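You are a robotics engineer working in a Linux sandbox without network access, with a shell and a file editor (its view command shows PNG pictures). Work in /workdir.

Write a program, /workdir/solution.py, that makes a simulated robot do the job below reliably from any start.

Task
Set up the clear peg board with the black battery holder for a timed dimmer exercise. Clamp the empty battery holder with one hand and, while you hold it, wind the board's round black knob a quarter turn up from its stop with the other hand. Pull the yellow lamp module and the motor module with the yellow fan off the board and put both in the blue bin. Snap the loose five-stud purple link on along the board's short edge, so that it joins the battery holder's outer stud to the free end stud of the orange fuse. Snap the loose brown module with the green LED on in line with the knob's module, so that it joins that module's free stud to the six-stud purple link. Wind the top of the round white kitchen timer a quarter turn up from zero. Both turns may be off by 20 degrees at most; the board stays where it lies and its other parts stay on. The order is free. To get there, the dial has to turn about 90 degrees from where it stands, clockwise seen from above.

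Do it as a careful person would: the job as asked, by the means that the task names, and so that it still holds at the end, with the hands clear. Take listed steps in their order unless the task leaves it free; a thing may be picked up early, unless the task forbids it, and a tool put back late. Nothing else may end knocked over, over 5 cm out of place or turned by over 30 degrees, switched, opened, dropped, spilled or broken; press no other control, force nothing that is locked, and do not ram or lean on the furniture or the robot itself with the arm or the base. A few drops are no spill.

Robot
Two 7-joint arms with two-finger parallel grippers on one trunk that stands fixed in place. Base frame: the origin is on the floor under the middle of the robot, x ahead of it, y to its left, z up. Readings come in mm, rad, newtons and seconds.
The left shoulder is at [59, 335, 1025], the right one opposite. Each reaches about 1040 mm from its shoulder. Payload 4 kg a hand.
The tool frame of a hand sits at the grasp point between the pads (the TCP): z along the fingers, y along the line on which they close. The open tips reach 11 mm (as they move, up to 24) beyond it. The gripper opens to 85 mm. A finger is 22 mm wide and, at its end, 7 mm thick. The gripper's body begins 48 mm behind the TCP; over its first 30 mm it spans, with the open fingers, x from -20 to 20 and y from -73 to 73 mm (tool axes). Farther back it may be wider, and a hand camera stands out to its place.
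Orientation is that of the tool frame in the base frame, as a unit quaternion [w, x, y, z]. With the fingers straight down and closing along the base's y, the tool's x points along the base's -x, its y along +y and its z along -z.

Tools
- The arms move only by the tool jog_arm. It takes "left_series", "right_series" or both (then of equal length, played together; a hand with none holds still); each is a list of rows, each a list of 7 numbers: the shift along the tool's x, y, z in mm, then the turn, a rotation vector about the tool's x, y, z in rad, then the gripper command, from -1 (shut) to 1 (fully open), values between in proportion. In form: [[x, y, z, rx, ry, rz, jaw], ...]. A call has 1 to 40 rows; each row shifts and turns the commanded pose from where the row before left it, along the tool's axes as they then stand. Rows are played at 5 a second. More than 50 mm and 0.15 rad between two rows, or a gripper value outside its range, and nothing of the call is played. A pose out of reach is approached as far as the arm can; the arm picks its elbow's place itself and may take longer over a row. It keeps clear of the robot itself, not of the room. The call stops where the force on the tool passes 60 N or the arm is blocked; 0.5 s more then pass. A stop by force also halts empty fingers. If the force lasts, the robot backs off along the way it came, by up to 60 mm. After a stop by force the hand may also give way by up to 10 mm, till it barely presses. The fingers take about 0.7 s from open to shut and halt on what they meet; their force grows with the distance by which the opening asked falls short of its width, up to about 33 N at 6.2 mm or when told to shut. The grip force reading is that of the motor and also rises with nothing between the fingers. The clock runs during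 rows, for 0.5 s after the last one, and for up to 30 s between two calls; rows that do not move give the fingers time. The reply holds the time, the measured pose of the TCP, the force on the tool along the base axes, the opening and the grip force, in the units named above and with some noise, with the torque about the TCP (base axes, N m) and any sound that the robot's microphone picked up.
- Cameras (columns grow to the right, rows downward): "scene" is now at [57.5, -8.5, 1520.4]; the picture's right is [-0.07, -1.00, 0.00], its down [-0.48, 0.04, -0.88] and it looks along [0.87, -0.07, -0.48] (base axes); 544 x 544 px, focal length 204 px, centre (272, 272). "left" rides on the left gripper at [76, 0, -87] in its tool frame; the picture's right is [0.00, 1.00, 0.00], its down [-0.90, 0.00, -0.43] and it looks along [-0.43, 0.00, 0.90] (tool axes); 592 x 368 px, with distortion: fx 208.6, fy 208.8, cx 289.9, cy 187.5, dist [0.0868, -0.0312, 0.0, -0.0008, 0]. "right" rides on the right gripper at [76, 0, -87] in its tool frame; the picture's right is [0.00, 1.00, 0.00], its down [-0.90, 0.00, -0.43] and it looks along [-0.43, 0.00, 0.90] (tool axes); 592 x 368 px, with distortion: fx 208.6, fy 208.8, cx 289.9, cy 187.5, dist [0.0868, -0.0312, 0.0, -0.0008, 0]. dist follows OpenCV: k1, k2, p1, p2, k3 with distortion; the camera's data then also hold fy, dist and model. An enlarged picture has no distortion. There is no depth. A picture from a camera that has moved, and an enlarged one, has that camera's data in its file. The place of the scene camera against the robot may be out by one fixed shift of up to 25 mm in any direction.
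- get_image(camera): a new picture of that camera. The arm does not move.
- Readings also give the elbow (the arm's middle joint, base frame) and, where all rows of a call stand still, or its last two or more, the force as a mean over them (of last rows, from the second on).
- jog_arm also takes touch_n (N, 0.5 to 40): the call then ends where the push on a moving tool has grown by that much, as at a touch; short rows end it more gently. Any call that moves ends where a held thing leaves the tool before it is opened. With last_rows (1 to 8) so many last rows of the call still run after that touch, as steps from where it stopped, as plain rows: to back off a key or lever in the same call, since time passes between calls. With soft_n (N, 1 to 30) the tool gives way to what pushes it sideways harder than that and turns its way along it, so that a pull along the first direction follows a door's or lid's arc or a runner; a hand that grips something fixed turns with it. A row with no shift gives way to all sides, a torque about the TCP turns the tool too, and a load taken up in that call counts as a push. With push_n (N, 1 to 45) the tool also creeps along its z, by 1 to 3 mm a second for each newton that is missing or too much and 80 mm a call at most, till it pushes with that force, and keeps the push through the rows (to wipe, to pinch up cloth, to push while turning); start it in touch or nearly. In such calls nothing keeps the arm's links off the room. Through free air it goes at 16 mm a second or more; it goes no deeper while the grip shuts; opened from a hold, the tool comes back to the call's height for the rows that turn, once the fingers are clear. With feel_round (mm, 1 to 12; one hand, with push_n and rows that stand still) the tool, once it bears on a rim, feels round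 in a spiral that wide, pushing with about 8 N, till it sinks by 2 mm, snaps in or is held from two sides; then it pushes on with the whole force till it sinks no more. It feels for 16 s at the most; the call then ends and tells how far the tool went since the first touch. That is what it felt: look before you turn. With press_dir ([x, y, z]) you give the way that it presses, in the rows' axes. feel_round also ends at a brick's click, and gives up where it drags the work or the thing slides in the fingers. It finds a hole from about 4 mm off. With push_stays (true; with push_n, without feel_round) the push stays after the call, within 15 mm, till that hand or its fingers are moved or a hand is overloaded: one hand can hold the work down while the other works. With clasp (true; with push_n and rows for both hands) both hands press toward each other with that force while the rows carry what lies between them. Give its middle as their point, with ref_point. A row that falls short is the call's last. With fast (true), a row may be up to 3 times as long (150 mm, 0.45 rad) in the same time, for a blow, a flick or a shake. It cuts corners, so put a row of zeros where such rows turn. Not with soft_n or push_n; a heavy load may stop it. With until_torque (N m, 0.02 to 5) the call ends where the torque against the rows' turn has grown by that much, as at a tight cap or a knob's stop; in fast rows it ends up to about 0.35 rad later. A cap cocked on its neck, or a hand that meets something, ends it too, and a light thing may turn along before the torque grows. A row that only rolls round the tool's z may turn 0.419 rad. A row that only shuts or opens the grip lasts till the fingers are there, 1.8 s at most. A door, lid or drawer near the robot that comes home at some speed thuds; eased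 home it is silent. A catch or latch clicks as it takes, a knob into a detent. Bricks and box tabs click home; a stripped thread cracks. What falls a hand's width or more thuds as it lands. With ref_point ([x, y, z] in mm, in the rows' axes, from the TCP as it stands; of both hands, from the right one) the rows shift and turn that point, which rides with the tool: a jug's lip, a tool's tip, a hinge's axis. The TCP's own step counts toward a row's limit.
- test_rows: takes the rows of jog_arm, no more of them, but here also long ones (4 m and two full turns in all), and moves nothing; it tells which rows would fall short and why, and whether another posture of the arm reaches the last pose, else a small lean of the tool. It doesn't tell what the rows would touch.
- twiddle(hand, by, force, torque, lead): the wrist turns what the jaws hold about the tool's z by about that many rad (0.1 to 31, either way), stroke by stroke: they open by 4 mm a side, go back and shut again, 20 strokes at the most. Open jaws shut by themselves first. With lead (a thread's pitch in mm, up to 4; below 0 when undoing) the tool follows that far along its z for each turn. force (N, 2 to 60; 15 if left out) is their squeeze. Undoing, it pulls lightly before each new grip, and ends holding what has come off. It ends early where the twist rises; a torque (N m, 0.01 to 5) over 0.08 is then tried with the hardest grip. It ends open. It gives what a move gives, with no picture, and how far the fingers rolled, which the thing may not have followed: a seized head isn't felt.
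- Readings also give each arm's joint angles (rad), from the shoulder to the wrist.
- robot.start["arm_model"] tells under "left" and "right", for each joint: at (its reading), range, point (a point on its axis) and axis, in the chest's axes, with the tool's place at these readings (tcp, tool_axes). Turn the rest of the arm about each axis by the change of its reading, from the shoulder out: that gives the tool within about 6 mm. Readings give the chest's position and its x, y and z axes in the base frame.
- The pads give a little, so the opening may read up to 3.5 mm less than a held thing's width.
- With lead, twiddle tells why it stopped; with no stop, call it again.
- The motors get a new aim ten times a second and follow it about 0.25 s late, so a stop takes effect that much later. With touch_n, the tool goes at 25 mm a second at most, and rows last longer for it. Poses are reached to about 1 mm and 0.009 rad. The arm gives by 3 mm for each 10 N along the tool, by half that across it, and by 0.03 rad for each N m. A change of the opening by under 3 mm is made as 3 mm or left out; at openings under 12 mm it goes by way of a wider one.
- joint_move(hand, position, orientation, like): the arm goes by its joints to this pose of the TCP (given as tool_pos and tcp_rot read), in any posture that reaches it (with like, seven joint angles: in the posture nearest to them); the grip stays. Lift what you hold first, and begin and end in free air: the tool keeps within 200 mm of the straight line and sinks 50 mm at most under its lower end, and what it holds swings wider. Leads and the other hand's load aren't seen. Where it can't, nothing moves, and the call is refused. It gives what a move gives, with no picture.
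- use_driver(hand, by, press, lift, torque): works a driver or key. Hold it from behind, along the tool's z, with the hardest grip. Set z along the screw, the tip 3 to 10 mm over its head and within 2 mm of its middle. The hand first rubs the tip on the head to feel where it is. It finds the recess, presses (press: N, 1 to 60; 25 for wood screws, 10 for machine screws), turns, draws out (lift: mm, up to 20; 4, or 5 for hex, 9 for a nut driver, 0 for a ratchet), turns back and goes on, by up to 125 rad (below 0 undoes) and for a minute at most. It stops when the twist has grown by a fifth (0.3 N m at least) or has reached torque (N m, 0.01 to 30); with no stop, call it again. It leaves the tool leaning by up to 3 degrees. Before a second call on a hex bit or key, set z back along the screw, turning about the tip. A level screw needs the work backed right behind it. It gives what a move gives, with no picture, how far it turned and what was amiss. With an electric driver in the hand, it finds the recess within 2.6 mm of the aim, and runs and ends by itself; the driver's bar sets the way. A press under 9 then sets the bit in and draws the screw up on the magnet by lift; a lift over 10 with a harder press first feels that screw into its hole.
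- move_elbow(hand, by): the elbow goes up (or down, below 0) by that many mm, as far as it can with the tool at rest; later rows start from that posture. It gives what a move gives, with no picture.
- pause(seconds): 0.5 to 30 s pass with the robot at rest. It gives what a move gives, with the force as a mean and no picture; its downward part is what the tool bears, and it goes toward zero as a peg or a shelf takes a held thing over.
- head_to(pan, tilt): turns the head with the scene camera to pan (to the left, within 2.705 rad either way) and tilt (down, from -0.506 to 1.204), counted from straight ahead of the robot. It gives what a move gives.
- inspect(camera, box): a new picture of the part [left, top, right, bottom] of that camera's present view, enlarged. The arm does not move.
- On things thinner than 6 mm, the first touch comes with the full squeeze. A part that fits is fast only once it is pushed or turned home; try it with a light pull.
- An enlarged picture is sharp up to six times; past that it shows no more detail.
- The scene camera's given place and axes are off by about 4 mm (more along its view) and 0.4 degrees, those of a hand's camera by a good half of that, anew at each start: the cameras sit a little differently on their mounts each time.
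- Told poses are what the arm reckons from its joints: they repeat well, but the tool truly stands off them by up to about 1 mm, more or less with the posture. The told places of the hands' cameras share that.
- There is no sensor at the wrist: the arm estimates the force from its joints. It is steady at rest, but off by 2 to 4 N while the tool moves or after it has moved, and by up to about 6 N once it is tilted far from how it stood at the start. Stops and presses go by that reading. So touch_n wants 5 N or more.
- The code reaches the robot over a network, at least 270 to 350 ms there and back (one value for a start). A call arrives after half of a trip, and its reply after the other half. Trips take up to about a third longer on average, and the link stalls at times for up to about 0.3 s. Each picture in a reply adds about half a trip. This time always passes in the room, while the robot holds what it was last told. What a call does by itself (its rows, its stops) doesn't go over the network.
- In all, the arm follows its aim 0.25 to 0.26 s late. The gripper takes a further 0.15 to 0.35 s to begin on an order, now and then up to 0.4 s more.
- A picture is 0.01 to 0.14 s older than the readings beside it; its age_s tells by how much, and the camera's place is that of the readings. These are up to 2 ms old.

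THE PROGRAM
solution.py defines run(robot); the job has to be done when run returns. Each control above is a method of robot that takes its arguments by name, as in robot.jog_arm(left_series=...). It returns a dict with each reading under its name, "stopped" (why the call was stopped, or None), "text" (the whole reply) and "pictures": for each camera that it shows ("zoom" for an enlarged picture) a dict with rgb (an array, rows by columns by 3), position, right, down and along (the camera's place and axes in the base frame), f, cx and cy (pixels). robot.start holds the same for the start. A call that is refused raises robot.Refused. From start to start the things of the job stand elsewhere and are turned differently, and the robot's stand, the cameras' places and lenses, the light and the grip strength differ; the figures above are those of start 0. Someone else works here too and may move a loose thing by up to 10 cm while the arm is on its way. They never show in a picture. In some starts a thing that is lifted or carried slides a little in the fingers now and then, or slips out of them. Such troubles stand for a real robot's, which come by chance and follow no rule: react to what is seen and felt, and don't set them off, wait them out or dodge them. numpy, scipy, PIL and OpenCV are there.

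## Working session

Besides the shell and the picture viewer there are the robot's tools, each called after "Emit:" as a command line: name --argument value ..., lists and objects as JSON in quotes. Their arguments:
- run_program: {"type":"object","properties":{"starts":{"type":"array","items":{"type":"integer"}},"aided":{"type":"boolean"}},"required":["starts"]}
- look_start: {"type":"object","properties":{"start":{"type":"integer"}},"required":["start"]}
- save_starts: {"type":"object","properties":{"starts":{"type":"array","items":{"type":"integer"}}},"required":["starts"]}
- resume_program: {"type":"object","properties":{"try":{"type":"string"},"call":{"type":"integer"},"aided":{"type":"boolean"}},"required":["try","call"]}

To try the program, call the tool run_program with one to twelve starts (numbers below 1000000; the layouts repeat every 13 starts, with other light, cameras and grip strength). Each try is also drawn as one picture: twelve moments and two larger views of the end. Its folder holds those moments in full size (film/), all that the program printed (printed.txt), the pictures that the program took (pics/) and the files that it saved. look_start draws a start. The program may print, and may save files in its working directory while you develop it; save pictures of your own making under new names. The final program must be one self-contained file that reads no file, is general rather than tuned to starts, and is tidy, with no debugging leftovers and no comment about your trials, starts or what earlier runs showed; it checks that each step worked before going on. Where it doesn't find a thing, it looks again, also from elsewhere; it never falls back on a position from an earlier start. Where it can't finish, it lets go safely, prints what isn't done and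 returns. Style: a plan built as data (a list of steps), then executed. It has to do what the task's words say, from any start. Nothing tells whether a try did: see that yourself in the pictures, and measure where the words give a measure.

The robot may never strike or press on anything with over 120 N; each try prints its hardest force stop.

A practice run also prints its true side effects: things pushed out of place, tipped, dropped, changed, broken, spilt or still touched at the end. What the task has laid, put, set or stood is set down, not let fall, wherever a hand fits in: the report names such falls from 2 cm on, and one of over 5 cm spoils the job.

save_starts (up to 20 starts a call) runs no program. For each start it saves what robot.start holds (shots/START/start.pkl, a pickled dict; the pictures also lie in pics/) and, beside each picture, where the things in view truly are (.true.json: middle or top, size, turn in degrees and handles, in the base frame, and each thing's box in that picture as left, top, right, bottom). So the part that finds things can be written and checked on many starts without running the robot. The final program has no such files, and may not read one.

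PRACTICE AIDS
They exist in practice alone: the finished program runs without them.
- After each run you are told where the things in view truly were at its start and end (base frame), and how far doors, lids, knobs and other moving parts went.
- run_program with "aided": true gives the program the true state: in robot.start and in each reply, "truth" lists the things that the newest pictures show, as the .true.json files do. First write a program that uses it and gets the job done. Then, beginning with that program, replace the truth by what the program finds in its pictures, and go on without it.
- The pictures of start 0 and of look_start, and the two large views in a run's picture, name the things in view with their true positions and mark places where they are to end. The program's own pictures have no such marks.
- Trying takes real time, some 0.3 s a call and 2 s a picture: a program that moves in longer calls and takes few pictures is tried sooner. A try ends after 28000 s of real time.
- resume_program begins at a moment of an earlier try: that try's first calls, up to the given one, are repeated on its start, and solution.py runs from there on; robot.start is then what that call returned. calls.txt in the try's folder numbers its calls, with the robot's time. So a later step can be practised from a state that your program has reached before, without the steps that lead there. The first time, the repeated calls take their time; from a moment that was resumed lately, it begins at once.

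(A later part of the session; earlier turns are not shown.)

Emit:
run_program --starts '[237,3571,6,8]' --aided true

```text
start 237: the program ran to its end; ended at 500 s after 215 calls; force stops 0; side effects: none; picture: runs/055_start237/film.png
truly, at the start (base frame, mm): battery holder middle [430.0, -23.0, 915.0], turned 102.0 degrees; dimmer knob middle [503.0, 136.0, 924.0], turned to 0.0 degrees (shut 0.0, open 270.0); lamp module middle [460.0, 69.0, 928.0], turned 102.0 degrees; spares bin middle [860.0, -49.0, 962.0], turned -66.0 degrees; fan motor middle [436.0, 179.0, 929.0], turned 102.0 degrees; practice board middle [457.0, 83.0, 904.0], turned 102.0 degrees; dial middle [685.0, -288.0, 948.0], turned to 0.0 degrees (shut 0.0, open 355.0); fan middle [436.0, 179.0, 950.0], turned to -0.0 degrees (shut 0.0, open 360.0); six-stud link middle [424.0, 105.0, 910.0], turned 102.0 degrees; green led module middle [504.0, -200.0, 906.0], turned 0.0 degrees; fan key middle [491.0, 191.0, 920.0], slid to -0.0 (shut 0.0, open 3.0); push key module middle [491.0, 191.0, 911.0], turned 102.0 degrees; dimmer module middle [503.0, 136.0, 911.0], turned 102.0 degrees; medium link middle [524.0, 169.0, 917.0], turned 102.0 degrees; lamp switch module middle [515.0, 81.0, 910.0], turned 102.0 degrees; medium link middle [548.0, 60.0, 917.0], turned 102.0 degrees
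truly, at the end (base frame, mm): battery holder middle [432.0, -23.0, 915.0], turned 102.0 degrees; dimmer knob middle [504.0, 136.0, 924.0], turned to 96.0 degrees (shut 0.0, open 270.0); lamp module middle [859.0, -81.0, 920.0], turned -104.0 degrees; spares bin middle [860.0, -49.0, 962.0], turned -66.0 degrees; fan motor middle [782.0, -69.0, 932.0], turned -111.0 degrees; practice board middle [459.0, 83.0, 904.0], turned 102.0 degrees; dial middle [687.0, -288.0, 948.0], turned to 89.4 degrees (shut 0.0, open 355.0); magnifying glass middle [448.0, 630.0, 909.0], turned -80.0 degrees; battery middle [554.0, -442.0, 911.0], turned -4.0 degrees; battery middle [570.0, -404.0, 911.0], turned 2.0 degrees; battery tray middle [562.0, -385.0, 910.0], turned 0.0 degrees; battery middle [569.0, -366.0, 911.0], turned 2.0 degrees; microfibre cloth middle [504.0, -666.0, 903.0], its own corners [[333.0, -502.0, 903.0], [342.0, -826.0, 904.0], [665.0, -823.0, 903.0], [656.0, -500.0, 905.0]], 100% lying open; battery middle [560.0, -328.0, 911.0], turned 0.0 degrees; push key module middle [493.0, 191.0, 911.0], turned 102.0 degrees
truly, parts that move: dimmer knob turns from 0 (shut) to 270 (open) degrees: 0 at the start, 0 to 96 on the way, 96 at the end; dial turns from 0 (shut) to 355 (open) degrees: 0 at the start, 0 to 90.5 on the way, 89.4 at the end; fan turns from 0 (shut) to 360 (open) degrees: -0 at the start, -11.6 to -0 on the way, -11.6 at the end; fan key slides from 0 (shut) to 3 (open) mm: -0 at the start, -0 to -0 on the way, -0 at the end; lamp switch slides from 0 (shut) to 6 (open) mm: 0 at the start, 0 to 0 on the way, 0 at the end; front bay spring slides from 0 (shut) to 3 (open) mm: -0 at the start, -0 to -0 on the way, -0 at the end; back bay spring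 slides from 0 (shut) to 3 (open) mm: -0 at the start, -0 to -0 on the way, -0 at the end; left side bench drawer slides from 0 (shut) to 415 (open) mm: 0 at the start, 0 to 0 on the way, 0 at the end
500 All steps are done.
sounds P@125 P@195 S@365 S@417

start 3571: the program ran to its end; ended at 2703 s after 1287 calls; force stops 0; side effects: lamp module was let fall 2 cm into its place; picture: runs/055_start3571/film.png
truly, at the start (base frame, mm): battery holder middle [580.0, 251.0, 915.0], turned -90.0 degrees; dimmer knob middle [476.0, 111.0, 924.0], turned to 0.0 degrees (shut 0.0, open 270.0); lamp module middle [532.0, 167.0, 928.0], turned -90.0 degrees; spares bin middle [829.0, -56.0, 962.0], turned 31.0 degrees; fan motor middle [533.0, 55.0, 929.0], turned -90.0 degrees; practice board middle [532.0, 153.0, 904.0], turned -90.0 degrees; dial middle [613.0, -91.0, 948.0], turned to 0.0 degrees (shut 0.0, open 355.0); medium link middle [448.0, 195.0, 917.0], turned -90.0 degrees; green led module middle [520.0, -100.0, 906.0], turned 0.0 degrees; fuse module middle [447.0, 251.0, 910.0], turned -90.0 degrees; medium link middle [448.0, 83.0, 917.0], turned -90.0 degrees; lamp switch module middle [476.0, 167.0, 910.0], turned -90.0 degrees; fan middle [533.0, 55.0, 950.0], turned to -0.0 degrees (shut 0.0, open 360.0); fan key middle [477.0, 55.0, 920.0], slid to -0.0 (shut 0.0, open 3.0); dimmer module middle [476.0, 111.0, 911.0], turned -90.0 degrees; push key module middle [477.0, 55.0, 911.0], turned -90.0 degrees
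truly, at the end (base frame, mm): battery holder middle [605.0, 231.0, 915.0], turned -90.0 degrees; dimmer knob middle [501.0, 91.0, 924.0], turned to 91.4 degrees (shut 0.0, open 270.0); lamp module middle [843.0, -28.0, 920.0], turned 116.0 degrees; spares bin middle [829.0, -56.0, 962.0], turned 31.0 degrees; fan motor middle [855.0, -73.0, 921.0], turned 105.0 degrees; practice board middle [557.0, 133.0, 904.0], turned -90.0 degrees; dial middle [617.0, -93.0, 948.0], turned to 89.1 degrees (shut 0.0, open 355.0); magnifying glass middle [498.0, 630.0, 909.0], turned -80.0 degrees; fuse module middle [473.0, 231.0, 910.0], turned -90.0 degrees; battery middle [570.0, -342.0, 911.0], turned -4.0 degrees; five-stud link middle [529.0, 259.0, 917.0], turned 90.0 degrees; microfibre cloth middle [554.0, -666.0, 903.0], its own corners [[383.0, -502.0, 903.0], [392.0, -826.0, 904.0], [715.0, -823.0, 903.0], [706.0, -500.0, 905.0]], 100% lying open; battery middle [586.0, -304.0, 911.0], turned 2.0 degrees; medium link middle [473.0, 175.0, 917.0], turned -90.0 degrees; battery tray middle [578.0, -285.0, 910.0], turned 0.0 degrees; battery middle [585.0, -266.0, 911.0], turned 2.0 degrees
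truly, parts that move: dimmer knob turns from 0 (shut) to 270 (open) degrees: 0 at the start, 0 to 91.4 on the way, 91.4 at the end; dial turns from 0 (shut) to 355 (open) degrees: 0 at the start, 0 to 90.4 on the way, 89.1 at the end; fan turns from 0 (shut) to 360 (open) degrees: -0 at the start, -0 to 4.1 on the way, 4.1 at the end; fan key slides from 0 (shut) to 3 (open) mm: -0 at the start, -0 to -0 on the way, -0 at the end; lamp switch slides from 0 (shut) to 6 (open) mm: 0 at the start, 0 to 0 on the way, 0 at the end; back bay spring slides from 0 (shut) to 3 (open) mm: -0 at the start, -0 to -0 on the way, -0 at the end; front bay spring slides from 0 (shut) to 3 (open) mm: -0 at the start, -0 to -0 on the way, -0 at the end; left side bench drawer slides from 0 (shut) to 415 (open) mm: 0 at the start, 0 to 0 on the way, 0 at the end
566 see that the board's own parts are fast: a part was heard to come loose and does not snap back
710 see that the board's own parts are fast: a part was heard to come loose and does not snap back
855 see that the board's own parts are fast: a part was heard to come loose and does not snap back
1000 see that the board's own parts are fast: a part was heard to come loose and does not snap back
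1147 see that the board's own parts are fast: a part was heard to come loose and does not snap back
1293 see that the board's own parts are fast: a part was heard to come loose and does not snap back
1332 snap on the five-stud link: the five-stud link does not lie on its studs
1628 see that all parts are fast: a part was heard to come loose and does not snap back
1818 see that all parts are fast: a part was heard to come loose and does not snap back
2010 see that all parts are fast: a part was heard to come loose and does not snap back
2199 see that all parts are fast: a part was heard to come loose and does not snap back
2391 see that all parts are fast: a part was heard to come loose and does not snap back
2583 see that all parts are fast: a part was heard to come loose and does not snap back
2703 Not done: see that the board's own parts are fast; see that all parts are fast
sounds P@122 P@181 o come loose and does not S ba@566 o come loose and does not S ba@710 o come loose and does not S ba@855 o come loose and does not S ba@1000 o come loose and does not S ba@1147 o come loose and does not S ba@1293 S@1378 S@1430 P@1474 o come loose and does not S ba@1628 S@1667 o come loose and does not S ba@1818 o come loose and does not S ba@2010 P@2046 S@2048 o come loose and does not S ba@2199 o come loose and does not S ba@2391 o come loose and does not S ba@2583

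start 6: the program ran to its end; ended at 1286 s after 577 calls; force stops 0; side effects: lamp module was let fall 2 cm into its place; picture: runs/055_start6/film.png
truly, at the start (base frame, mm): battery holder middle [706.0, 118.0, 915.0], turned -90.0 degrees; dimmer knob middle [601.0, -22.0, 924.0], turned to 0.0 degrees (shut 0.0, open 270.0); lamp module middle [657.0, 34.0, 928.0], turned -90.0 degrees; spares bin middle [894.0, -32.0, 962.0], turned -169.0 degrees; fan motor middle [657.0, -78.0, 929.0], turned -90.0 degrees; practice board middle [657.0, 20.0, 904.0], turned -90.0 degrees; dial middle [851.0, -308.0, 948.0], turned to 0.0 degrees (shut 0.0, open 355.0); fuse module middle [573.0, 118.0, 910.0], turned -90.0 degrees; medium link middle [573.0, 62.0, 917.0], turned -90.0 degrees; green led module middle [557.0, -200.0, 906.0], turned 0.0 degrees; medium link middle [573.0, -50.0, 917.0], turned -90.0 degrees; lamp switch module middle [601.0, 34.0, 910.0], turned -90.0 degrees; push key module middle [601.0, -78.0, 911.0], turned -90.0 degrees; fan middle [657.0, -78.0, 950.0], turned to -0.0 degrees (shut 0.0, open 360.0); dimmer module middle [601.0, -22.0, 911.0], turned -90.0 degrees; battery middle [613.0, -328.0, 911.0], turned 0.0 degrees
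truly, at the end (base frame, mm): battery holder middle [704.0, 118.0, 915.0], turned -90.0 degrees; dimmer knob middle [601.0, -22.0, 924.0], turned to 91.0 degrees (shut 0.0, open 270.0); lamp module middle [921.0, 25.0, 920.0], turned 45.0 degrees; spares bin middle [894.0, -32.0, 962.0], turned -169.0 degrees; practice board middle [656.0, 20.0, 904.0], turned -90.0 degrees; dial middle [850.0, -307.0, 948.0], turned to 92.4 degrees (shut 0.0, open 355.0); magnifying glass middle [498.0, 630.0, 909.0], turned -80.0 degrees; battery middle [607.0, -442.0, 911.0], turned -4.0 degrees; microfibre cloth middle [549.0, -657.0, 903.0], its own corners [[372.0, -506.0, 890.0], [396.0, -819.0, 904.0], [719.0, -804.0, 903.0], [688.0, -485.0, 909.0]], 100% lying open; battery middle [623.0, -404.0, 911.0], turned 2.0 degrees; battery tray middle [615.0, -385.0, 910.0], turned 0.0 degrees; battery middle [622.0, -366.0, 911.0], turned 2.0 degrees; battery middle [613.0, -328.0, 911.0], turned 0.0 degrees
truly, parts that move: dimmer knob turns from 0 (shut) to 270 (open) degrees: 0 at the start, 0 to 91 on the way, 91 at the end; dial turns from 0 (shut) to 355 (open) degrees: 0 at the start, 0 to 94.6 on the way, 92.4 at the end; fan turns from 0 (shut) to 360 (open) degrees: -0 at the start, -28.6 to -0 on the way, -28.6 at the end; lamp switch slides from 0 (shut) to 6 (open) mm: 0 at the start, 0 to 0 on the way, 0 at the end; fan key slides from 0 (shut) to 3 (open) mm: -0 at the start, -0 to -0 on the way, -0 at the end; front bay spring slides from 0 (shut) to 3 (open) mm: -0 at the start, -0 to -0 on the way, -0 at the end; back bay spring slides from 0 (shut) to 3 (open) mm: -0 at the start, -0 to -0 on the way, -0 at the end; right side bench drawer slides from 0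 (shut) to 415 (open) mm: 0 at the start, 0 to 0 on the way, 0 at the end
158 put the lamp module in the blue bin: something yellow lies outside the bin
276 put the lamp module in the blue bin: the fingers did not close on the lamp module
457 put the lamp module in the blue bin: the fingers did not close on the lamp module
578 put the lamp module in the blue bin: the fingers did not close on the lamp module
751 put the lamp module in the blue bin: the fingers did not close on the lamp module
926 put the lamp module in the blue bin: the fingers did not close on the lamp module
1109 snap on the five-stud link: the five-stud link met something above its studs
1286 Not done: put the lamp module in the blue bin
sounds P@129 P@968 S@1153 S@1207

start 8: the program ran to its end; ended at 535 s after 218 calls; force stops 0; side effects: none; picture: runs/055_start8/film.png
truly, at the start (base frame, mm): battery holder middle [573.0, 273.0, 915.0], turned -93.0 degrees; dimmer knob middle [462.0, 138.0, 924.0], turned to 0.0 degrees (shut 0.0, open 270.0); lamp module middle [521.0, 191.0, 928.0], turned -93.0 degrees; spares bin middle [911.0, 1.0, 962.0], turned -67.0 degrees; fan motor middle [515.0, 79.0, 929.0], turned -93.0 degrees; practice board middle [520.0, 177.0, 904.0], turned -93.0 degrees; dial middle [644.0, -70.0, 948.0], turned to 0.0 degrees (shut 0.0, open 355.0); fan middle [515.0, 79.0, 950.0], turned to -0.0 degrees (shut 0.0, open 360.0); fan key middle [459.0, 82.0, 920.0], slid to -0.0 (shut 0.0, open 3.0); green led module middle [520.0, -92.0, 906.0], turned 0.0 degrees; push key module middle [459.0, 82.0, 911.0], turned -93.0 degrees; medium link middle [433.0, 111.0, 917.0], turned -93.0 degrees; dimmer module middle [462.0, 138.0,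 911.0], turned -93.0 degrees; medium link middle [438.0, 223.0, 917.0], turned -93.0 degrees; fuse module middle [441.0, 279.0, 910.0], turned -93.0 degrees; lamp switch module middle [465.0, 194.0, 910.0], turned -93.0 degrees
truly, at the end (base frame, mm): battery holder middle [575.0, 276.0, 915.0], turned -93.0 degrees; dimmer knob middle [464.0, 141.0, 924.0], turned to 0.0 degrees (shut 0.0, open 270.0); lamp module middle [836.0, -18.0, 913.0], turned 86.0 degrees; spares bin middle [911.0, 1.0, 962.0], turned -67.0 degrees; fan motor middle [870.0, -25.0, 938.0], turned 62.0 degrees; practice board middle [522.0, 180.0, 904.0], turned -93.0 degrees; dial middle [645.0, -69.0, 948.0], turned to 90.4 degrees (shut 0.0, open 355.0); fuse module middle [443.0, 283.0, 910.0], turned -93.0 degrees; magnifying glass middle [498.0, 630.0, 909.0], turned -80.0 degrees; five-stud link middle [500.0, 308.0, 917.0], turned 87.0 degrees; medium link middle [440.0, 227.0, 917.0], turned -93.0 degrees; battery middle [570.0, -334.0, 911.0], turned -4.0 degrees; lamp switch module middle [467.0, 197.0, 910.0], turned -93.0 degrees; microfibre cloth middle [554.0, -666.0, 903.0], its own corners [[383.0, -502.0, 903.0], [392.0, -826.0, 904.0], [715.0, -823.0, 903.0], [706.0, -500.0, 905.0]], 100% lying open; battery middle [586.0, -296.0, 911.0], turned 2.0 degrees; battery tray middle [578.0, -277.0, 910.0], turned 0.0 degrees
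truly, parts that move: dimmer knob turns from 0 (shut) to 270 (open) degrees: 0 at the start, 0 to 0 on the way, 0 at the end; dial turns from 0 (shut) to 355 (open) degrees: 0 at the start, 0 to 92.1 on the way, 90.4 at the end; fan turns from 0 (shut) to 360 (open) degrees: -0 at the start, -0.2 to 30.1 on the way, 30.1 at the end; fan key slides from 0 (shut) to 3 (open) mm: -0 at the start, -0 to -0 on the way, -0 at the end; lamp switch slides from 0 (shut) to 6 (open) mm: 0 at the start, 0 to 0 on the way, 0 at the end; back bay spring slides from 0 (shut) to 3 (open) mm: -0 at the start, -0 to -0 on the way, -0 at the end; front bay spring slides from 0 (shut) to 3 (open) mm: -0 at the start, -0 to -0 on the way, -0 at the end; left side bench drawer slides from 0 (shut) to 415 (open) mm: 0 at the start, 0 to 0 on the way, 0 at the end
250 clamp the holder and wind the knob: the right arm fell short
272 clamp the holder and wind the knob: the right arm fell short
294 clamp the holder and wind the knob: the right arm fell short
316 clamp the holder and wind the knob: the right arm fell short
337 clamp the holder and wind the knob: the right arm fell short
360 clamp the holder and wind the knob: the right arm fell short
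535 Not done: clamp the holder and wind the knob
sounds P@129 P@192 S@407 S@454
```

```bash
cd /workdir/runs; grep -n "" 055_start3571/log.txt | sed -n '30,135p' | cut -c1-230
```

```text
30: 39  98.9 WAY_INTO_BIN ('right', 14.1, array([834. , -38.5, 986.6]))
31: 39  98.9 WAY_INTO_BIN ('right', 13.1, array([847.4, -28. , 978.9]))
32: 39  98.9 WAY_INTO_BIN ('right', 24.2, array([843.9, -23.2, 972.8]))
33: 39  98.9 WAY_INTO_BIN ('right', 41.4, array([842.4, -21.4, 972.7]))
34: 40 112.8   jog r n=29  p=[ 471.9  165.4 1002.6] F=[ 2.1  1.1 -2.4] w=32.0 g=0 q7=1.84  
35: 41 112.8 MEASURE r peg board ok [532.3 152.1 899.4 -89.9] truth ([532.0, 153.0, 904.0], -90.0, 0, None)
36: 42 115.6   jog r n=1  p=[477.5 166.3 985.3] F=[ 1.7  1.3 -0.7] w=32.0 g=0 q7=1.84  
37: 43 118.7   jog r n=11 {'touch_n': 8.0} p=[495.6 165.7 938.1] F=[1.3 2.9 0.3] w=32.0 g=0 q7=1.82  
38: 44 120.5   jog r n=2  p=[495.6 166.1 939. ] F=[1.3 2.9 0.8] w=22.4 g=30 q7=1.82  
39: 45 122.5   jog r n=6  p=[495.8 165.8 963.7] F=[ 2.   2.5 -2.2] w=22.4 g=30 q7=1.86  ['heard: pop']
40: 46 124.0   jog r n=3  p=[477.  165.9 984.6] F=[ 0.9  2.2 -1.8] w=22.4 g=30 q7=1.84  
41: 46 124.0 WAY_INTO_BIN ('right', 13.0, array([845. , -24.5, 979.7]))
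42: 47 132.0   jog r n=28  p=[ 786.6  -54.5 1116.7] F=[ 0.3  1.  -0.8] w=22.4 g=30 q7=0.09  
43: 48 132.0 MEASURE r blue bin ok [829.  -55.5 899.4  30.5] truth ([829.0, -56.0, 962.0], 31.0, 0, None)
44: 49 138.9   jog r n=27 {'touch_n': 8.0} p=[836.9 -29.5 995.6] F=[ 0.1  2.7 -0.6] w=22.4 g=30 q7=0.09  
45: 50 141.2   jog r n=7 {'touch_n': 5.0} p=[844.3 -26.3 977.3] F=[-0.5  0.8 -0.6] w=22.4 g=30 q7=0.09  
46: 51 143.0   jog r n=2  p=[844.2 -26.2 977.2] F=[-0.4  0.8 -0.5] w=31.2 g=0 q7=0.09  
47: 52 146.5   jog r n=13  p=[ 786.4  -56.  1117.2] F=[ 1.4  1.2 -1.1] w=31.2 g=0 q7=0.08  
48: 53 151.7   jog r n=21  p=[ 300.4 -471.4 1179.5] F=[1.  1.9 0.8] w=31.2 g=0 q7=0.52  
49: 59 151.7 == put the fan module in the blue bin 
50: 60 160.2   jog r n=19  p=[ 714.9  -94.8 1106.9] F=[0.8 3.  0.3] w=31.2 g=0 q7=-0.07  
51: 61 160.2 MEASURE r blue bin ok [829.5 -56.  899.4  30.2] truth ([829.0, -56.0, 962.0], 31.0, 0, None)
52: 61 160.2 WAY_INTO_BIN ('left', 20.3, array([857.7, -71.5, 992.6]))
53: 61 160.2 WAY_INTO_BIN ('left', 18.1, array([868. , -71.8, 986.7]))
54: 61 160.2 WAY_INTO_BIN ('right', 14.4, array([867.7, -79.7, 988. ]))
55: 61 160.2 WAY_INTO_BIN ('right', 13.9, array([873.8, -85.4, 982.5]))
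56: 62 171.4   jog r n=28  p=[ 489.3   53.4 1033.6] F=[-0.5  1.2  0.5] w=31.2 g=0 q7=1.85  
57: 63 171.4 MEASURE r peg board ok [533.  151.5 899.4 -89.7] truth ([532.0, 153.0, 904.0], -90.0, 0, None)
58: 64 174.8   jog r n=4  p=[ 465.4   53.7 1002.8] F=[ 1.4  2.  -0.9] w=31.2 g=0 q7=1.75  
59: 65 176.1   jog r n=2  p=[475.6  53.4 982.5] F=[0.1 1.6 0. ] w=31.2 g=0 q7=1.73  
60: 66 179.1   jog r n=11 {'touch_n': 8.0} p=[497.2  53.2 937.6] F=[ 1.3  1.2 -0.5] w=31.2 g=0 q7=1.69  
61: 67 180.7   jog r n=2  p=[497.1  53.3 938. ] F=[ 1.3  1.1 -0.6] w=22.4 g=30 q7=1.69  ['heard: pop']
62: 68 182.9   jog r n=6  p=[497.1  53.  962. ] F=[ 1.4  0.5 -2.8] w=22.4 g=30 q7=1.74  
63: 69 184.3   jog r n=3  p=[475.5  53.9 983.7] F=[ 1.1  1.9 -0.6] w=22.4 g=30 q7=1.73  
64: 69 184.3 WAY_INTO_BIN ('right', 18.5, array([862.7, -66.8, 985.2]))
65: 70 192.7   jog r n=28  p=[ 808.2  -88.3 1116.1] F=[ 0.2  1.3 -1.9] w=22.4 g=30 q7=0.04  
66: 71 192.7 MEASURE r blue bin ok [829.5 -56.  899.4  30.5] truth ([829.0, -56.0, 962.0], 31.0, 0, None)
67: 72 199.5   jog r n=26 {'touch_n': 8.0} p=[ 857.7  -69.8 1003. ] F=[ 0.3  1.2 -0.1] w=22.4 g=30 q7=0.03  
68: 73 201.9   jog r n=7 {'touch_n': 5.0} p=[863.8 -66.7 984.3] F=[ 0.7  1.5 -0.6] w=22.4 g=30 q7=0.03  
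69: 74 203.6   jog r n=2  p=[864.5 -66.6 984.6] F=[ 2.9  1.2 -0.7] w=31.2 g=0 q7=0.03  
70: 75 207.0   jog r n=13  p=[ 808.9  -88.2 1118.6] F=[ 1.2  1.8 -1.2] w=31.2 g=0 q7=0.04  
71: 76 212.2   jog r n=21  p=[ 300.7 -469.7 1181.4] F=[ 0.4  1.9 -0.5] w=31.2 g=0 q7=0.52  
72: 82 212.2 == clamp the holder and wind the knob {'pop': 1}
73: 83 220.3   jog l n=17  p=[ 560.2  248.9 1005.8] F=[-1.1 -0.3  0.4] w=0.0 g=23 q7=1.51  
74: 84 220.3 MEASURE l peg board ok [533.2 152.3 899.3 -89.6] truth ([532.0, 152.0, 904.0], -90.0, 0, None)
75: 85 223.2   jog l n=2  p=[560.4 251.3 985.3] F=[-0.5 -0.1  0.2] w=0.0 g=22 q7=1.53  
76: 86 224.4   jog l n=2  p=[560.6 251.2 985.6] F=[-0.4 -0.1  0.5] w=0.0 g=22 q7=1.53  
77: 87 227.3   jog l n=10 {'touch_n': 8.0} p=[560.9 250.5 938.3] F=[-0.8 -0.6  1.1] w=0.0 g=22 q7=1.53  
78: 88 229.6   jog l n=10 {'touch_n': 5.0} p=[560.2 250.5 936.9] F=[-0.8 -0.6  0.9] w=0.0 g=23 q7=1.53 7 (left hand): the force on the tool changed by as much as w 
79: 89 231.8   jog l n=7 {'push_n': 14} p=[560.4 250.5 936.6] F=[-4.3 -0.1 13.5] w=0.0 g=23 q7=1.53  
80: 90 234.1   jog l n=7 {'push_n': 18} p=[561.  250.6 936.5] F=[-5.7  0.1 18.4] w=0.0 g=22 q7=1.53  
81: 91 236.4   jog l n=7 {'push_n': 24} p=[561.1 250.6 936.4] F=[-6.5  0.3 24.1] w=0.0 g=22 q7=1.53  
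82: 92 238.3   jog l n=5  p=[560.5 250.3 970.9] F=[-0.2  0.9 -0.6] w=0.0 g=22 q7=1.52  
83: 93 241.5   jog l n=11  p=[ 478.8  109.5 1023.8] F=[ 0.4 -0.4  0.4] w=0.0 g=23 q7=1.15  
84: 94 241.5 MEASURE l peg board ok [534.1 152.5 899.3 -89.8] truth ([533.0, 152.0, 904.0], -90.0, 0, None)
85: 95 244.1   jog l n=1  p=[ 478.4  110.5 1004.8] F=[ 0.1 -0.5  0.4] w=0.0 g=23 q7=1.16  
86: 96 245.4   jog l n=2  p=[ 478.3  110.7 1004.6] F=[ 0.3 -0.3  0.4] w=0.0 g=23 q7=1.16  
87: 97 248.2   jog l n=10 {'touch_n': 8.0} p=[477.9 110.3 958.4] F=[-0.5  0.4  0.6] w=0.0 g=23 q7=1.17  
88: 98 250.6   jog l n=10 {'touch_n': 5.0} p=[478.2 110.4 955.3] F=[-0.2  0.3  2. ] w=0.0 g=19 q7=1.17 8 (left hand): the force on the tool changed by as much as w 
89: 99 252.9   jog l n=7 {'push_n': 14} p=[478.2 110.4 955. ] F=[-2.9  1.9 15.3] w=0.0 g=20 q7=1.17  
90:100 255.2   jog l n=7 {'push_n': 18} p=[478.3 110.3 954.9] F=[-3.7  2.4 18.8] w=0.0 g=20 q7=1.17  
91:101 257.4   jog l n=7 {'push_n': 24} p=[478.4 110.3 954.8] F=[-4.8  3.2 24.1] w=0.0 g=20 q7=1.17  
92:102 259.3   jog l n=5  p=[477.5 110.8 991.8] F=[ 0.2 -1.3 -0.1] w=0.0 g=23 q7=1.15  
93:103 261.1   jog l n=4  p=[ 450.8   82.6 1015.4] F=[ 0.7 -0.3  0.7] w=0.0 g=23 q7=1.06  
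94:104 261.1 MEASURE l peg board ok [534.4 152.3 899.3 -89.8] truth ([533.0, 152.0, 904.0], -90.0, 0, None)
95:105 263.9   jog l n=1  p=[451.   81.  995.1] F=[ 0.7 -0.6  0.9] w=0.0 g=23 q7=1.05  
96:106 265.1   jog l n=2  p=[450.4  81.4 995.6] F=[ 0.5 -0.3  0.4] w=0.0 g=22 q7=1.05  
97:107 268.0   jog l n=10 {'touch_n': 8.0} p=[450.8  81.3 948.9] F=[1.  0.  0.6] w=0.0 g=22 q7=1.06  
98:108 270.5   jog l n=10 {'touch_n': 5.0} p=[451.   81.4 945.8] F=[0.7 0.3 1.5] w=0.0 g=22 q7=1.06 8 (left hand): the force on the tool changed by as much as w 
99:109 272.7   jog l n=7 {'push_n': 14} p=[451.   81.4 945.3] F=[-2.2  2.2 13.5] w=0.0 g=23 q7=1.06  
100:110 275.0   jog l n=7 {'push_n': 18} p=[450.9  81.3 945.4] F=[-3.4  3.2 18.6] w=0.0 g=23 q7=1.06  
101:111 277.3   jog l n=7 {'push_n': 24} p=[451.1  81.2 945.3] F=[-4.6  4.1 23.8] w=0.0 g=23 q7=1.06  
102:112 279.2   jog l n=5  p=[450.2  82.2 982.8] F=[-0.5  0.1 -0.3] w=0.0 g=22 q7=1.05  
103:113 280.9   jog l n=4  p=[ 451.   109.8 1015. ] F=[ 0.1  0.8 -0.2] w=0.0 g=22 q7=1.09  
104:114 280.9 MEASURE l peg board ok [534.8 152.2 899.3 -89.7] truth ([533.0, 152.0, 904.0], -90.0, 0, None)
105:115 283.7   jog l n=1  p=[450.6 110.1 995.6] F=[0.4 0.6 0.2] w=0.0 g=23 q7=1.10  
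106:116 285.0   jog l n=2  p=[450.8 110.4 996. ] F=[0.2 0.6 0.2] w=0.0 g=22 q7=1.10  
107:117 287.9   jog l n=10 {'touch_n': 8.0} p=[450.8 109.6 949.6] F=[-0.4 -0.2  0.5] w=0.0 g=23 q7=1.10  
108:118 290.4   jog l n=10 {'touch_n': 5.0} p=[451.1 109.7 945.8] F=[-0.3 -0.1  1.4] w=0.0 g=22 q7=1.10 8 (left hand): the force on the tool changed by as much as w 
109:119 292.6   jog l n=7 {'push_n': 14} p=[451.2 109.5 944.9] F=[-3.3  1.6 14.9] w=0.0 g=23 q7=1.10  
110:120 294.9   jog l n=7 {'push_n': 18} p=[451.3 109.4 944.9] F=[-4.1  2.2 18.7] w=0.0 g=23 q7=1.10  
111:121 297.2   jog l n=7 {'push_n': 24} p=[451.5 109.4 944.8] F=[-4.8  2.8 22.6] w=0.0 g=23 q7=1.10  
112:122 299.1   jog l n=5  p=[450.3 109.5 983.1] F=[ 0.3  0.3 -0.7] w=0.0 g=23 q7=1.09  
113:123 302.0   jog l n=10  p=[ 563.8  138.9 1007.1] F=[-0.2  0.4  0.3] w=0.0 g=23 q7=1.26  
114:124 302.0 MEASURE l peg board ok [535.  151.8 899.3 -89.7] truth ([534.0, 151.0, 904.0], -90.0, 0, None)
115:125 304.7   jog l n=1  p=[563.  137.7 989.2] F=[-0.5  1.1  0.1] w=0.0 g=22 q7=1.25  
116:126 305.9   jog l n=2  p=[563.1 138.1 989.1] F=[-0.6  1.2  0. ] w=0.0 g=22 q7=1.25  
117:127 308.8   jog l n=10 {'touch_n': 8.0} p=[562.8 137.8 942.5] F=[-0.2  0.6  0.3] w=0.0 g=23 q7=1.25  
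118:128 311.5   jog l n=10 {'touch_n': 5.0} p=[563.  138.1 938.4] F=[-0.3  0.9  1.8] w=0.0 g=22 q7=1.25 9 (left hand): the force on the tool changed by as much as w 
119:129 313.7   jog l n=7 {'push_n': 14} p=[563.  138.1 937.9] F=[-3.4  2.3 14.9] w=0.0 g=23 q7=1.25  
120:130 316.0   jog l n=7 {'push_n': 18} p=[563.1 138.  938. ] F=[-4.1  2.6 18. ] w=0.0 g=23 q7=1.25  
121:131 318.2   jog l n=7 {'push_n': 24} p=[563.2 138.  937.9] F=[-5.7  3.5 24.2] w=0.0 g=23 q7=1.25  
122:132 320.2   jog l n=5  p=[562.6 137.9 973.4] F=[0.2 0.2 0. ] w=0.0 g=22 q7=1.24  
123:133 322.1   jog l n=5  p=[ 507.4  165.7 1008.4] F=[-0.2 -0.9  0.2] w=0.0 g=22 q7=1.26  
124:134 322.1 MEASURE l peg board ok [535.5 151.5 899.3 -89.6] truth ([534.0, 151.0, 904.0], -90.0, 0, None)
125:135 325.0   jog l n=2  p=[507.3 165.4 988.3] F=[-0.4 -0.3  0.9] w=0.0 g=23 q7=1.26  
126:136 326.3   jog l n=2  p=[507.2 165.5 988.6] F=[-0.4 -0.2  1. ] w=0.0 g=23 q7=1.26  
127:137 329.2   jog l n=10 {'touch_n': 8.0} p=[507.3 165.5 942.2] F=[-0.3  0.5  1.2] w=0.0 g=23 q7=1.26  
128:138 331.8   jog l n=10 {'touch_n': 5.0} p=[507.6 165.3 938.3] F=[-1.1  0.9  2.4] w=0.0 g=22 q7=1.26 9 (left hand): the force on the tool changed by as much as w 
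129:139 334.1   jog l n=7 {'push_n': 14} p=[507.8 165.3 937.9] F=[-3.   2.3 13.5] w=0.0 g=23 q7=1.26  
130:140 336.4   jog l n=7 {'push_n': 18} p=[507.8 165.2 937.8] F=[-4.4  2.8 18.6] w=0.0 g=22 q7=1.26  
131:141 338.6   jog l n=7 {'push_n': 24} p=[507.9 165.2 937.7] F=[-5.6  3.4 23.7] w=0.0 g=23 q7=1.26  
132:142 340.6   jog l n=5  p=[507.2 165.1 975.3] F=[-0.3 -0.6  0.6] w=0.0 g=23 q7=1.24  
133:143 343.7   jog l n=11  p=[ 507.9   53.3 1008. ] F=[-0.2  0.   0.5] w=0.0 g=22 q7=1.04  
134:144 343.7 MEASURE l peg board ok [535.2 151.8 899.3 -89.6] truth ([534.0, 151.0, 904.0], -90.0, 0, None)
135:145 346.4   jog l n=1  p=[508.1  54.1 988.1] F=[0.4 0.  0.1] w=0.0 g=22 q7=1.03  
```

```bash
cd /workdir/runs; grep -n -A32 "== clamp" 055_start8/log.txt | cut -c1-250; echo; grep -E "FIT_POSE|PRINT" 055_start6/log.txt | cut -c1-250; grep SIGHT_HOLD 055_*/log.txt | cut -c1-300
```

```text
75: 86 221.7 == clamp the holder and wind the knob 
76- 87 230.1   jog l n=15  p=[ 598.9  272.9 1002.7] F=[-1.4  0.8 -0.4] w=67.2 g=0 q7=0.23  
77- 88 230.1 MEASURE l peg board ok [520.5 178.7 899.3 -92.5] truth ([520.0, 178.0, 904.0], -93.0, 0, None)
78- 89 232.9   jog l n=1  p=[592.8 274.3 985.7] F=[-0.9 -2.5 -1.4] w=67.2 g=0 q7=0.25  
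79- 90 235.9   jog l n=11 {'touch_n': 8.0} p=[579.2 274.8 937.6] F=[-0.7 -1.4  0.1] w=67.2 g=0 q7=0.30  
80- 91 242.0   jog r n=29  p=[ 451.4   95.6 1075.8] F=[-1.7  0.3  2. ] w=28.1 g=0 q7=2.07  ['right hand out of reach, approached as far as the arm can: row 26 (row 26: the arm would meet the other arm; short by 22.0 mm and 0.105 rad)']
81- 92 248.1   jog r n=26  p=[ 299.  -471.8 1178.2] F=[-1.4  0.   1.1] w=28.1 g=0 q7=0.52  
82- 93 249.9   jog l n=5  p=[592.8 273.5 986.2] F=[-1.9 -0.4 -4. ] w=67.2 g=0 q7=0.25  
83- 93 249.9 PRINT clamp the holder and wind the knob: the right arm fell short
84- 94 252.2   jog l n=3  p=[ 597.9  273.6 1004.4] F=[-1.4 -1.3 -2.8] w=67.2 g=0 q7=0.23  
85- 95 252.2 MEASURE l peg board ok [520.4 178.7 899.3 -92.4] truth ([520.0, 178.0, 904.0], -93.0, 0, None)
86- 96 254.8   jog l n=1  p=[592.6 274.4 985.3] F=[-0.8 -1.4 -2.3] w=67.2 g=0 q7=0.25  
87- 97 257.9   jog l n=11 {'touch_n': 8.0} p=[579.7 274.8 937.5] F=[-0.8 -0.9 -1.9] w=67.2 g=0 q7=0.29  
88- 98 263.8   jog r n=29  p=[ 449.5   87.3 1078.7] F=[-0.3 -0.2  0.8] w=28.1 g=0 q7=2.02  ['right hand out of reach, approached as far as the arm can: row 25 (row 25: the arm would meet the other arm; short by 6.0 mm and 0.035 rad)']
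89- 99 269.9   jog r n=26  p=[ 300.8 -471.4 1177.9] F=[-1.3  1.3  1.6] w=28.1 g=0 q7=0.52  
90-100 271.7   jog l n=5  p=[593.2 274.5 986. ] F=[-0.4 -1.4 -2.9] w=67.2 g=0 q7=0.24  
91-100 271.7 PRINT clamp the holder and wind the knob: the right arm fell short
92-101 273.9   jog l n=3  p=[ 598.1  273.3 1003.9] F=[-0.4 -1.5 -1.8] w=67.2 g=0 q7=0.24  
93-102 273.9 MEASURE l peg board ok [520.3 178.4 899.3 -92.5] truth ([520.0, 178.0, 904.0], -93.0, 0, None)
94-103 276.4   jog l n=1  p=[592.4 272.4 985. ] F=[-0.3 -0.2 -1.3] w=67.2 g=0 q7=0.25  
95-104 279.5   jog l n=11 {'touch_n': 8.0} p=[578.6 273.5 937.2] F=[-0.4 -1.  -1.4] w=67.2 g=0 q7=0.29  
96-105 285.6   jog r n=29  p=[ 448.8   92.1 1075.8] F=[-1.8 -2.   1.3] w=28.1 g=0 q7=2.05  ['right hand out of reach, approached as far as the arm can: row 26 (row 26: the arm would meet the other arm; short by 25.0 mm and 0.122 rad)']
97-106 291.7   jog r n=26  p=[ 299.4 -470.8 1179.2] F=[-0.6  0.   0.2] w=28.1 g=0 q7=0.52  
98-107 293.5   jog l n=5  p=[593.  273.  986.2] F=[-1.7  0.3 -0.9] w=67.2 g=0 q7=0.26  
99-107 293.5 PRINT clamp the holder and wind the knob: the right arm fell short
100-108 295.8   jog l n=3  p=[ 597.9  273.4 1002.9] F=[-1.4 -1.8 -2.2] w=67.2 g=0 q7=0.23  
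101-109 295.8 MEASURE l peg board ok [520.9 178.8 899.3 -92.5] truth ([520.0, 178.0, 904.0], -93.0, 0, None)
102-110 298.4   jog l n=1  p=[593.3 273.6 985.7] F=[-0.4 -1.6 -0.2] w=67.2 g=0 q7=0.25  
103-111 301.4   jog l n=11 {'touch_n': 8.0} p=[579.7 274.4 937.9] F=[ 0.3 -1.  -0.8] w=67.2 g=0 q7=0.29  
104-112 307.6   jog r n=29  p=[ 448.8   94.7 1074.1] F=[1.  0.4 1.5] w=28.4 g=0 q7=2.05  ['right hand out of reach, approached as far as the arm can: row 26 (row 26: the arm would meet the other arm; short by 23.0 mm and 0.122 rad)']
105-113 313.7   jog r n=26  p=[ 301.8 -470.8 1178.8] F=[-1.4  0.6  0.8] w=28.1 g=0 q7=0.52  
106-114 315.5   jog l n=5  p=[592.7 273.8 986.9] F=[-2.8 -0.9 -2.3] w=67.2 g=0 q7=0.24  
107-114 315.5 PRINT clamp the holder and wind the knob: the right arm fell short

 61 157.7 PRINT put the lamp module in the blue bin: something yellow lies outside the bin
 74 180.2 FIT_POSE (4, 0.27, array([710. , -90. , 899.6,  -3. ]), array([663.4, -75.6, 929.9]), 28, 57, ([919.0, 25.0, 920.0], 45.0, 0))
100 215.9 FIT_POSE (4, 0.28, array([713. , -88.5, 899.6,  -3. ]), array([663.4, -75.6, 930. ]), 28, 57, ([919.0, 25.0, 920.0], 45.0, 0))
111 246.9 FIT_POSE (4, 0.55, array([ 440. , -514.5,  899.6,    3. ]), array([ 447.1, -561.8,  931.1]), 22, 154, ([919.0, 25.0, 920.0], 45.0, 0))
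117 276.0 PRINT put the lamp module in the blue bin: the fingers did not close on the lamp module
131 300.5 FIT_POSE (4, 0.27, array([710. , -90. , 899.6,  -3. ]), array([663.2, -75.4, 930. ]), 28, 56, ([919.0, 25.0, 920.0], 45.0, 0))
157 336.0 FIT_POSE (4, 0.27, array([713. , -88.5, 899.6,  -3. ]), array([663.7, -75.4, 929.8]), 28, 57, ([919.0, 25.0, 920.0], 45.0, 0))
170 369.1 FIT_POSE (4, -0.1, array([ 672.5, -148.5,  899.6,   -3. ]), array([644. , -89.5, 930.4]), 46, -13, ([919.0, 25.0, 920.0], 45.0, 0))
181 399.8 FIT_POSE (4, -0.07, array([ 641. , -148.5,  899.6,   -3. ]), array([641. , -89.5, 926.4]), 55, -3, ([919.0, 25.0, 920.0], 45.0, 0))
192 432.5 FIT_POSE (4, 0.6, array([ 686. , -483. ,  899.6,    3. ]), array([ 669.4, -513.9,  899. ]), 2, 98, ([919.0, 25.0, 920.0], 45.0, 0))
197 457.2 PRINT put the lamp module in the blue bin: the fingers did not close on the lamp module
211 480.1 FIT_POSE (4, 0.27, array([710. , -90. , 899.6,  -3. ]), array([663.4, -75.4, 929.8]), 28, 56, ([919.0, 25.0, 920.0], 45.0, 0))
237 515.7 FIT_POSE (4, 0.27, array([713. , -88.5, 899.6,  -3. ]), array([663.4, -75.4, 929.9]), 28, 57, ([919.0, 25.0, 920.0], 45.0, 0))
248 547.0 FIT_POSE (4, 0.69, array([ 441.5, -513. ,  899.6,    3. ]), array([ 403.3, -554.3,  898.9]), 2, 11, ([919.0, 25.0, 920.0], 45.0, 0))
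253 577.8 PRINT put the lamp module in the blue bin: the fingers did not close on the lamp module
267 601.1 FIT_POSE (4, 0.27, array([708.5, -90. , 899.6,  -3. ]), array([663.7, -75.3, 929.8]), 28, 57, ([919.0, 25.0, 920.0], 45.0, 0))
293 637.1 FIT_POSE (4, 0.27, array([713. , -88.5, 899.6,  -3. ]), array([663.6, -75.3, 929.8]), 28, 56, ([919.0, 25.0, 920.0], 45.0, 0))
306 668.8 FIT_POSE (4, -0.06, array([ 672.5, -148.5,  899.6,   -3. ]), array([640.7, -84.3, 944.1]), 78, -5, ([919.0, 25.0, 920.0], 45.0, 0))
317 698.4 FIT_POSE (4, -0.03, array([ 641. , -148.5,  899.6,   -3. ]), array([652. , -85.3, 955.6]), 111, 14, ([919.0, 25.0, 920.0], 45.0, 0))
328 730.2 FIT_POSE (4, 0.55, array([ 672.5, -475.5,  899.6,    3. ]), array([ 633.3, -508.5,  908.5]), 23, 100, ([919.0, 25.0, 920.0], 45.0, 0))
333 750.9 PRINT put the lamp module in the blue bin: the fingers did not close on the lamp module
347 773.8 FIT_POSE (4, 0.27, array([710. , -90. , 899.6,  -3. ]), array([663.6, -75.6, 929.7]), 28, 56, ([919.0, 25.0, 920.0], 45.0, 0))
373 810.0 FIT_POSE (4, 0.27, array([713. , -88.5, 899.6,  -3. ]), array([663.4, -75.5, 929.9]), 29, 57, ([919.0, 25.0, 920.0], 45.0, 0))
386 842.2 FIT_POSE (4, -0.08, array([ 672.5, -148.5,  899.6,   -3. ]), array([640.7, -89.2, 926.8]), 56, -3, ([919.0, 25.0, 920.0], 45.0, 0))
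397 872.4 FIT_POSE (4, -0.09, array([ 641. , -148.5,  899.6,   -3. ]), array([646.2, -86. , 937. ]), 66, -9, ([919.0, 25.0, 920.0], 45.0, 0))
408 905.3 FIT_POSE (4, 0.55, array([ 672.5, -475.5,  899.6,    3. ]), array([ 636.7, -508. ,  909.3]), 23, 100, ([919.0, 25.0, 920.0], 45.0, 0))
413 925.9 PRINT put the lamp module in the blue bin: the fingers did not close on the lamp module
486 1108.6 PRINT snap on the five-stud link: the five-stud link met something above its studs
577 1286.3 PRINT Not done: put the lamp module in the blue bin
055_start237/log.txt:128 331.2 SIGHT_HOLD ([56.0, 28.0, -0.0, -28.0, -56.0], [[0.7, 0.3], [0.4, 0.3], [0.6, 0.1], [0.6, -0.2], [0.6, -0.6]], ([0.0, -0.0, 5.4], np.float64(-1.0), 0))
055_start237/log.txt:159 392.6 SIGHT_HOLD ([-29.0, 27.0], [[0.4, 0.9], [0.3, 1.1]], ([-0.1, -0.3, 6.6], np.float64(1.0), 1))
055_start3571/log.txt:606 1320.0 SIGHT_HOLD ([56.0, 28.0, -0.0, -28.0, -56.0], [[1.0, 2.1], [1.0, 2.0], [1.0, 1.7], [1.0, 1.3], [1.0, 0.9]], ([-0.1, -0.9, 5.9], np.float64(-1.0), 1))
055_start3571/log.txt:628 1353.3 SIGHT_HOLD ([-56.0, -28.0, -0.0, 28.0, 56.0], [[-1.1, -0.1], [-1.0, 0.0], [-1.1, 0.2], [-1.1, 0.4], [-1.1, 0.3]], ([-0.7, -1.1, 5.7], np.float64(1.0), 0))
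055_start3571/log.txt:654 1404.5 SIGHT_HOLD ([-28.0, 27.0], [[0.9, 1.9], [0.3, 1.6]], ([0.4, 0.5, 5.8], np.float64(1.0), 11))
055_start6/log.txt:479 1091.1 SIGHT_HOLD ([56.0, 28.0, 0.0, -28.0, -56.0], [[0.0, -0.8], [0.0, -0.9], [-0.1, -1.1], [-0.1, -1.5], [-0.1, -1.9]], ([0.0, 0.4, 6.5], np.float64(-1.0), 1))
055_start6/log.txt:497 1127.2 SIGHT_HOLD ([55.0, 27.0, -1.0, -29.0, -57.0], [[-0.2, -1.1], [-0.3, -1.1], [-0.4, -1.3], [-0.5, -1.6], [-0.5, -1.9]], ([-0.4, 0.3, 5.5], np.float64(-1.0), 1))
055_start6/log.txt:523 1181.2 SIGHT_HOLD ([-14.0, 42.0], [[-0.7, -1.4], [-0.4, -0.6]], ([0.6, -0.8, 7.5], np.float64(1.0), 0))
055_start8/log.txt:140 385.2 SIGHT_HOLD ([56.0, 28.0, 0.0, -28.0, -56.0], [[1.4, 1.4], [1.4, 1.2], [1.3, 0.9], [1.2, 0.4], [1.2, -0.0]], ([1.1, -0.6, 6.7], np.float64(-1.0), 0))
055_start8/log.txt:164 430.3 SIGHT_HOLD ([28.0, -28.0], [[1.1, 1.6], [1.1, 1.0]], ([0.8, -0.7, 6.7], np.float64(-1.0), 1))
```

```bash
cd /workdir/runs; ls 055_start8 055_start8/film | head -40; sed -n '86,93p' 055_start8/calls.txt | cut -c1-400; grep -h -A12 "== clamp" 0[45]*_start{8,21,47}/log.txt | cut -c1-170 | head -50
```

```text
055_start8:
calls.txt
film
film.png
log.txt
pics
printed.txt
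solution.py

055_start8/film:
00_0s.png
01_26s.png
02_51s.png
03_69s.png
04_109s.png
05_147s.png
06_183s.png
07_236s.png
08_296s.png
09_358s.png
10_445s.png
11_535s.png
86 224.5 s inspect
87 230.1 s jog_arm
88 230.4 s inspect
89 232.9 s jog_arm
90 235.9 s jog_arm
91 242.0 s jog_arm
92 248.1 s jog_arm
93 249.9 s jog_arm
 86 221.7 == clamp the holder and wind the knob 
 87 230.1   jog l n=15  p=[ 598.9  272.9 1002.7] F=[-1.4  0.8 -0.4] w=67.2 g=0 q7=0.23  
 88 230.1 MEASURE l peg board ok [520.5 178.7 899.3 -92.5] truth ([520.0, 178.0, 904.0], -93.0, 0, None)
 89 232.9   jog l n=1  p=[592.8 274.3 985.7] F=[-0.9 -2.5 -1.4] w=67.2 g=0 q7=0.25  
 90 235.9   jog l n=11 {'touch_n': 8.0} p=[579.2 274.8 937.6] F=[-0.7 -1.4  0.1] w=67.2 g=0 q7=0.30  
 91 242.0   jog r n=29  p=[ 451.4   95.6 1075.8] F=[-1.7  0.3  2. ] w=28.1 g=0 q7=2.07  ['right hand out of reach, approached as far as the arm can: row 26 (row 26: the a
 92 248.1   jog r n=26  p=[ 299.  -471.8 1178.2] F=[-1.4  0.   1.1] w=28.1 g=0 q7=0.52  
 93 249.9   jog l n=5  p=[592.8 273.5 986.2] F=[-1.9 -0.4 -4. ] w=67.2 g=0 q7=0.25  
 93 249.9 PRINT clamp the holder and wind the knob: the right arm fell short
 94 252.2   jog l n=3  p=[ 597.9  273.6 1004.4] F=[-1.4 -1.3 -2.8] w=67.2 g=0 q7=0.23  
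 95 252.2 MEASURE l peg board ok [520.4 178.7 899.3 -92.4] truth ([520.0, 178.0, 904.0], -93.0, 0, None)
 96 254.8   jog l n=1  p=[592.6 274.4 985.3] F=[-0.8 -1.4 -2.3] w=67.2 g=0 q7=0.25  
 97 257.9   jog l n=11 {'touch_n': 8.0} p=[579.7 274.8 937.5] F=[-0.8 -0.9 -1.9] w=67.2 g=0 q7=0.29  
--
 75 212.5 == clamp the holder and wind the knob 
 76 219.1   jog r n=21  p=[ 299.  -469.3 1179.1] F=[-1.7  1.7  0.3] w=32.0 g=0 q7=0.50  
 77 223.5   jog l n=15  p=[ 599.   270.6 1004. ] F=[ 0.2 -0.4 -0.2] w=67.2 g=0 q7=0.04  
 78 223.5 MEASURE l peg board ok [519.2 176.5 899.3 -92.4] truth None
 79 226.4   jog l n=2  p=[591.3 270.9 984.9] F=[ 1.2 -0.7 -0.1] w=67.2 g=0 q7=0.04  
 80 229.4   jog l n=11 {'touch_n': 8.0} p=[577.6 271.1 936.5] F=[-0.2 -1.3  0. ] w=67.2 g=0 q7=0.07  
 81 236.3   jog r n=29  p=[ 460.4  136.7 1021.1] F=[-0.7  1.  -0.3] w=27.9 g=0 q7=2.29  
 82 239.6   jog r n=12 {'touch_n': 8.0} p=[461.1 136.2 962.2] F=[-1.2  0.5  3. ] w=27.9 g=0 q7=2.25  
 83 241.2   jog l n=2  p=[577.8 271.9 937.2] F=[ 0.1  0.  -0.4] w=59.5 g=1 q7=0.06  
 84 242.8   jog l n=2  p=[577.8 271.9 937.4] F=[ 0.1 -0.2 -0.2] w=59.5 g=19 q7=0.06  
 85 244.1   jog r n=2  p=[461.1 136.4 962.5] F=[-1.1  0.5  2.7] w=27.9 g=0 q7=2.25  
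 86 244.1 SIGHT_KNOB (([461.97, 137.73, 929.9], 0), None)
 87 246.8   jog r n=2  p=[461.1 136.3 962.5] F=[-0.2  1.8  2.3] w=0.0 g=32 q7=2.25  grep: 0[45]*_start21/log.txt: No such file or directory
```

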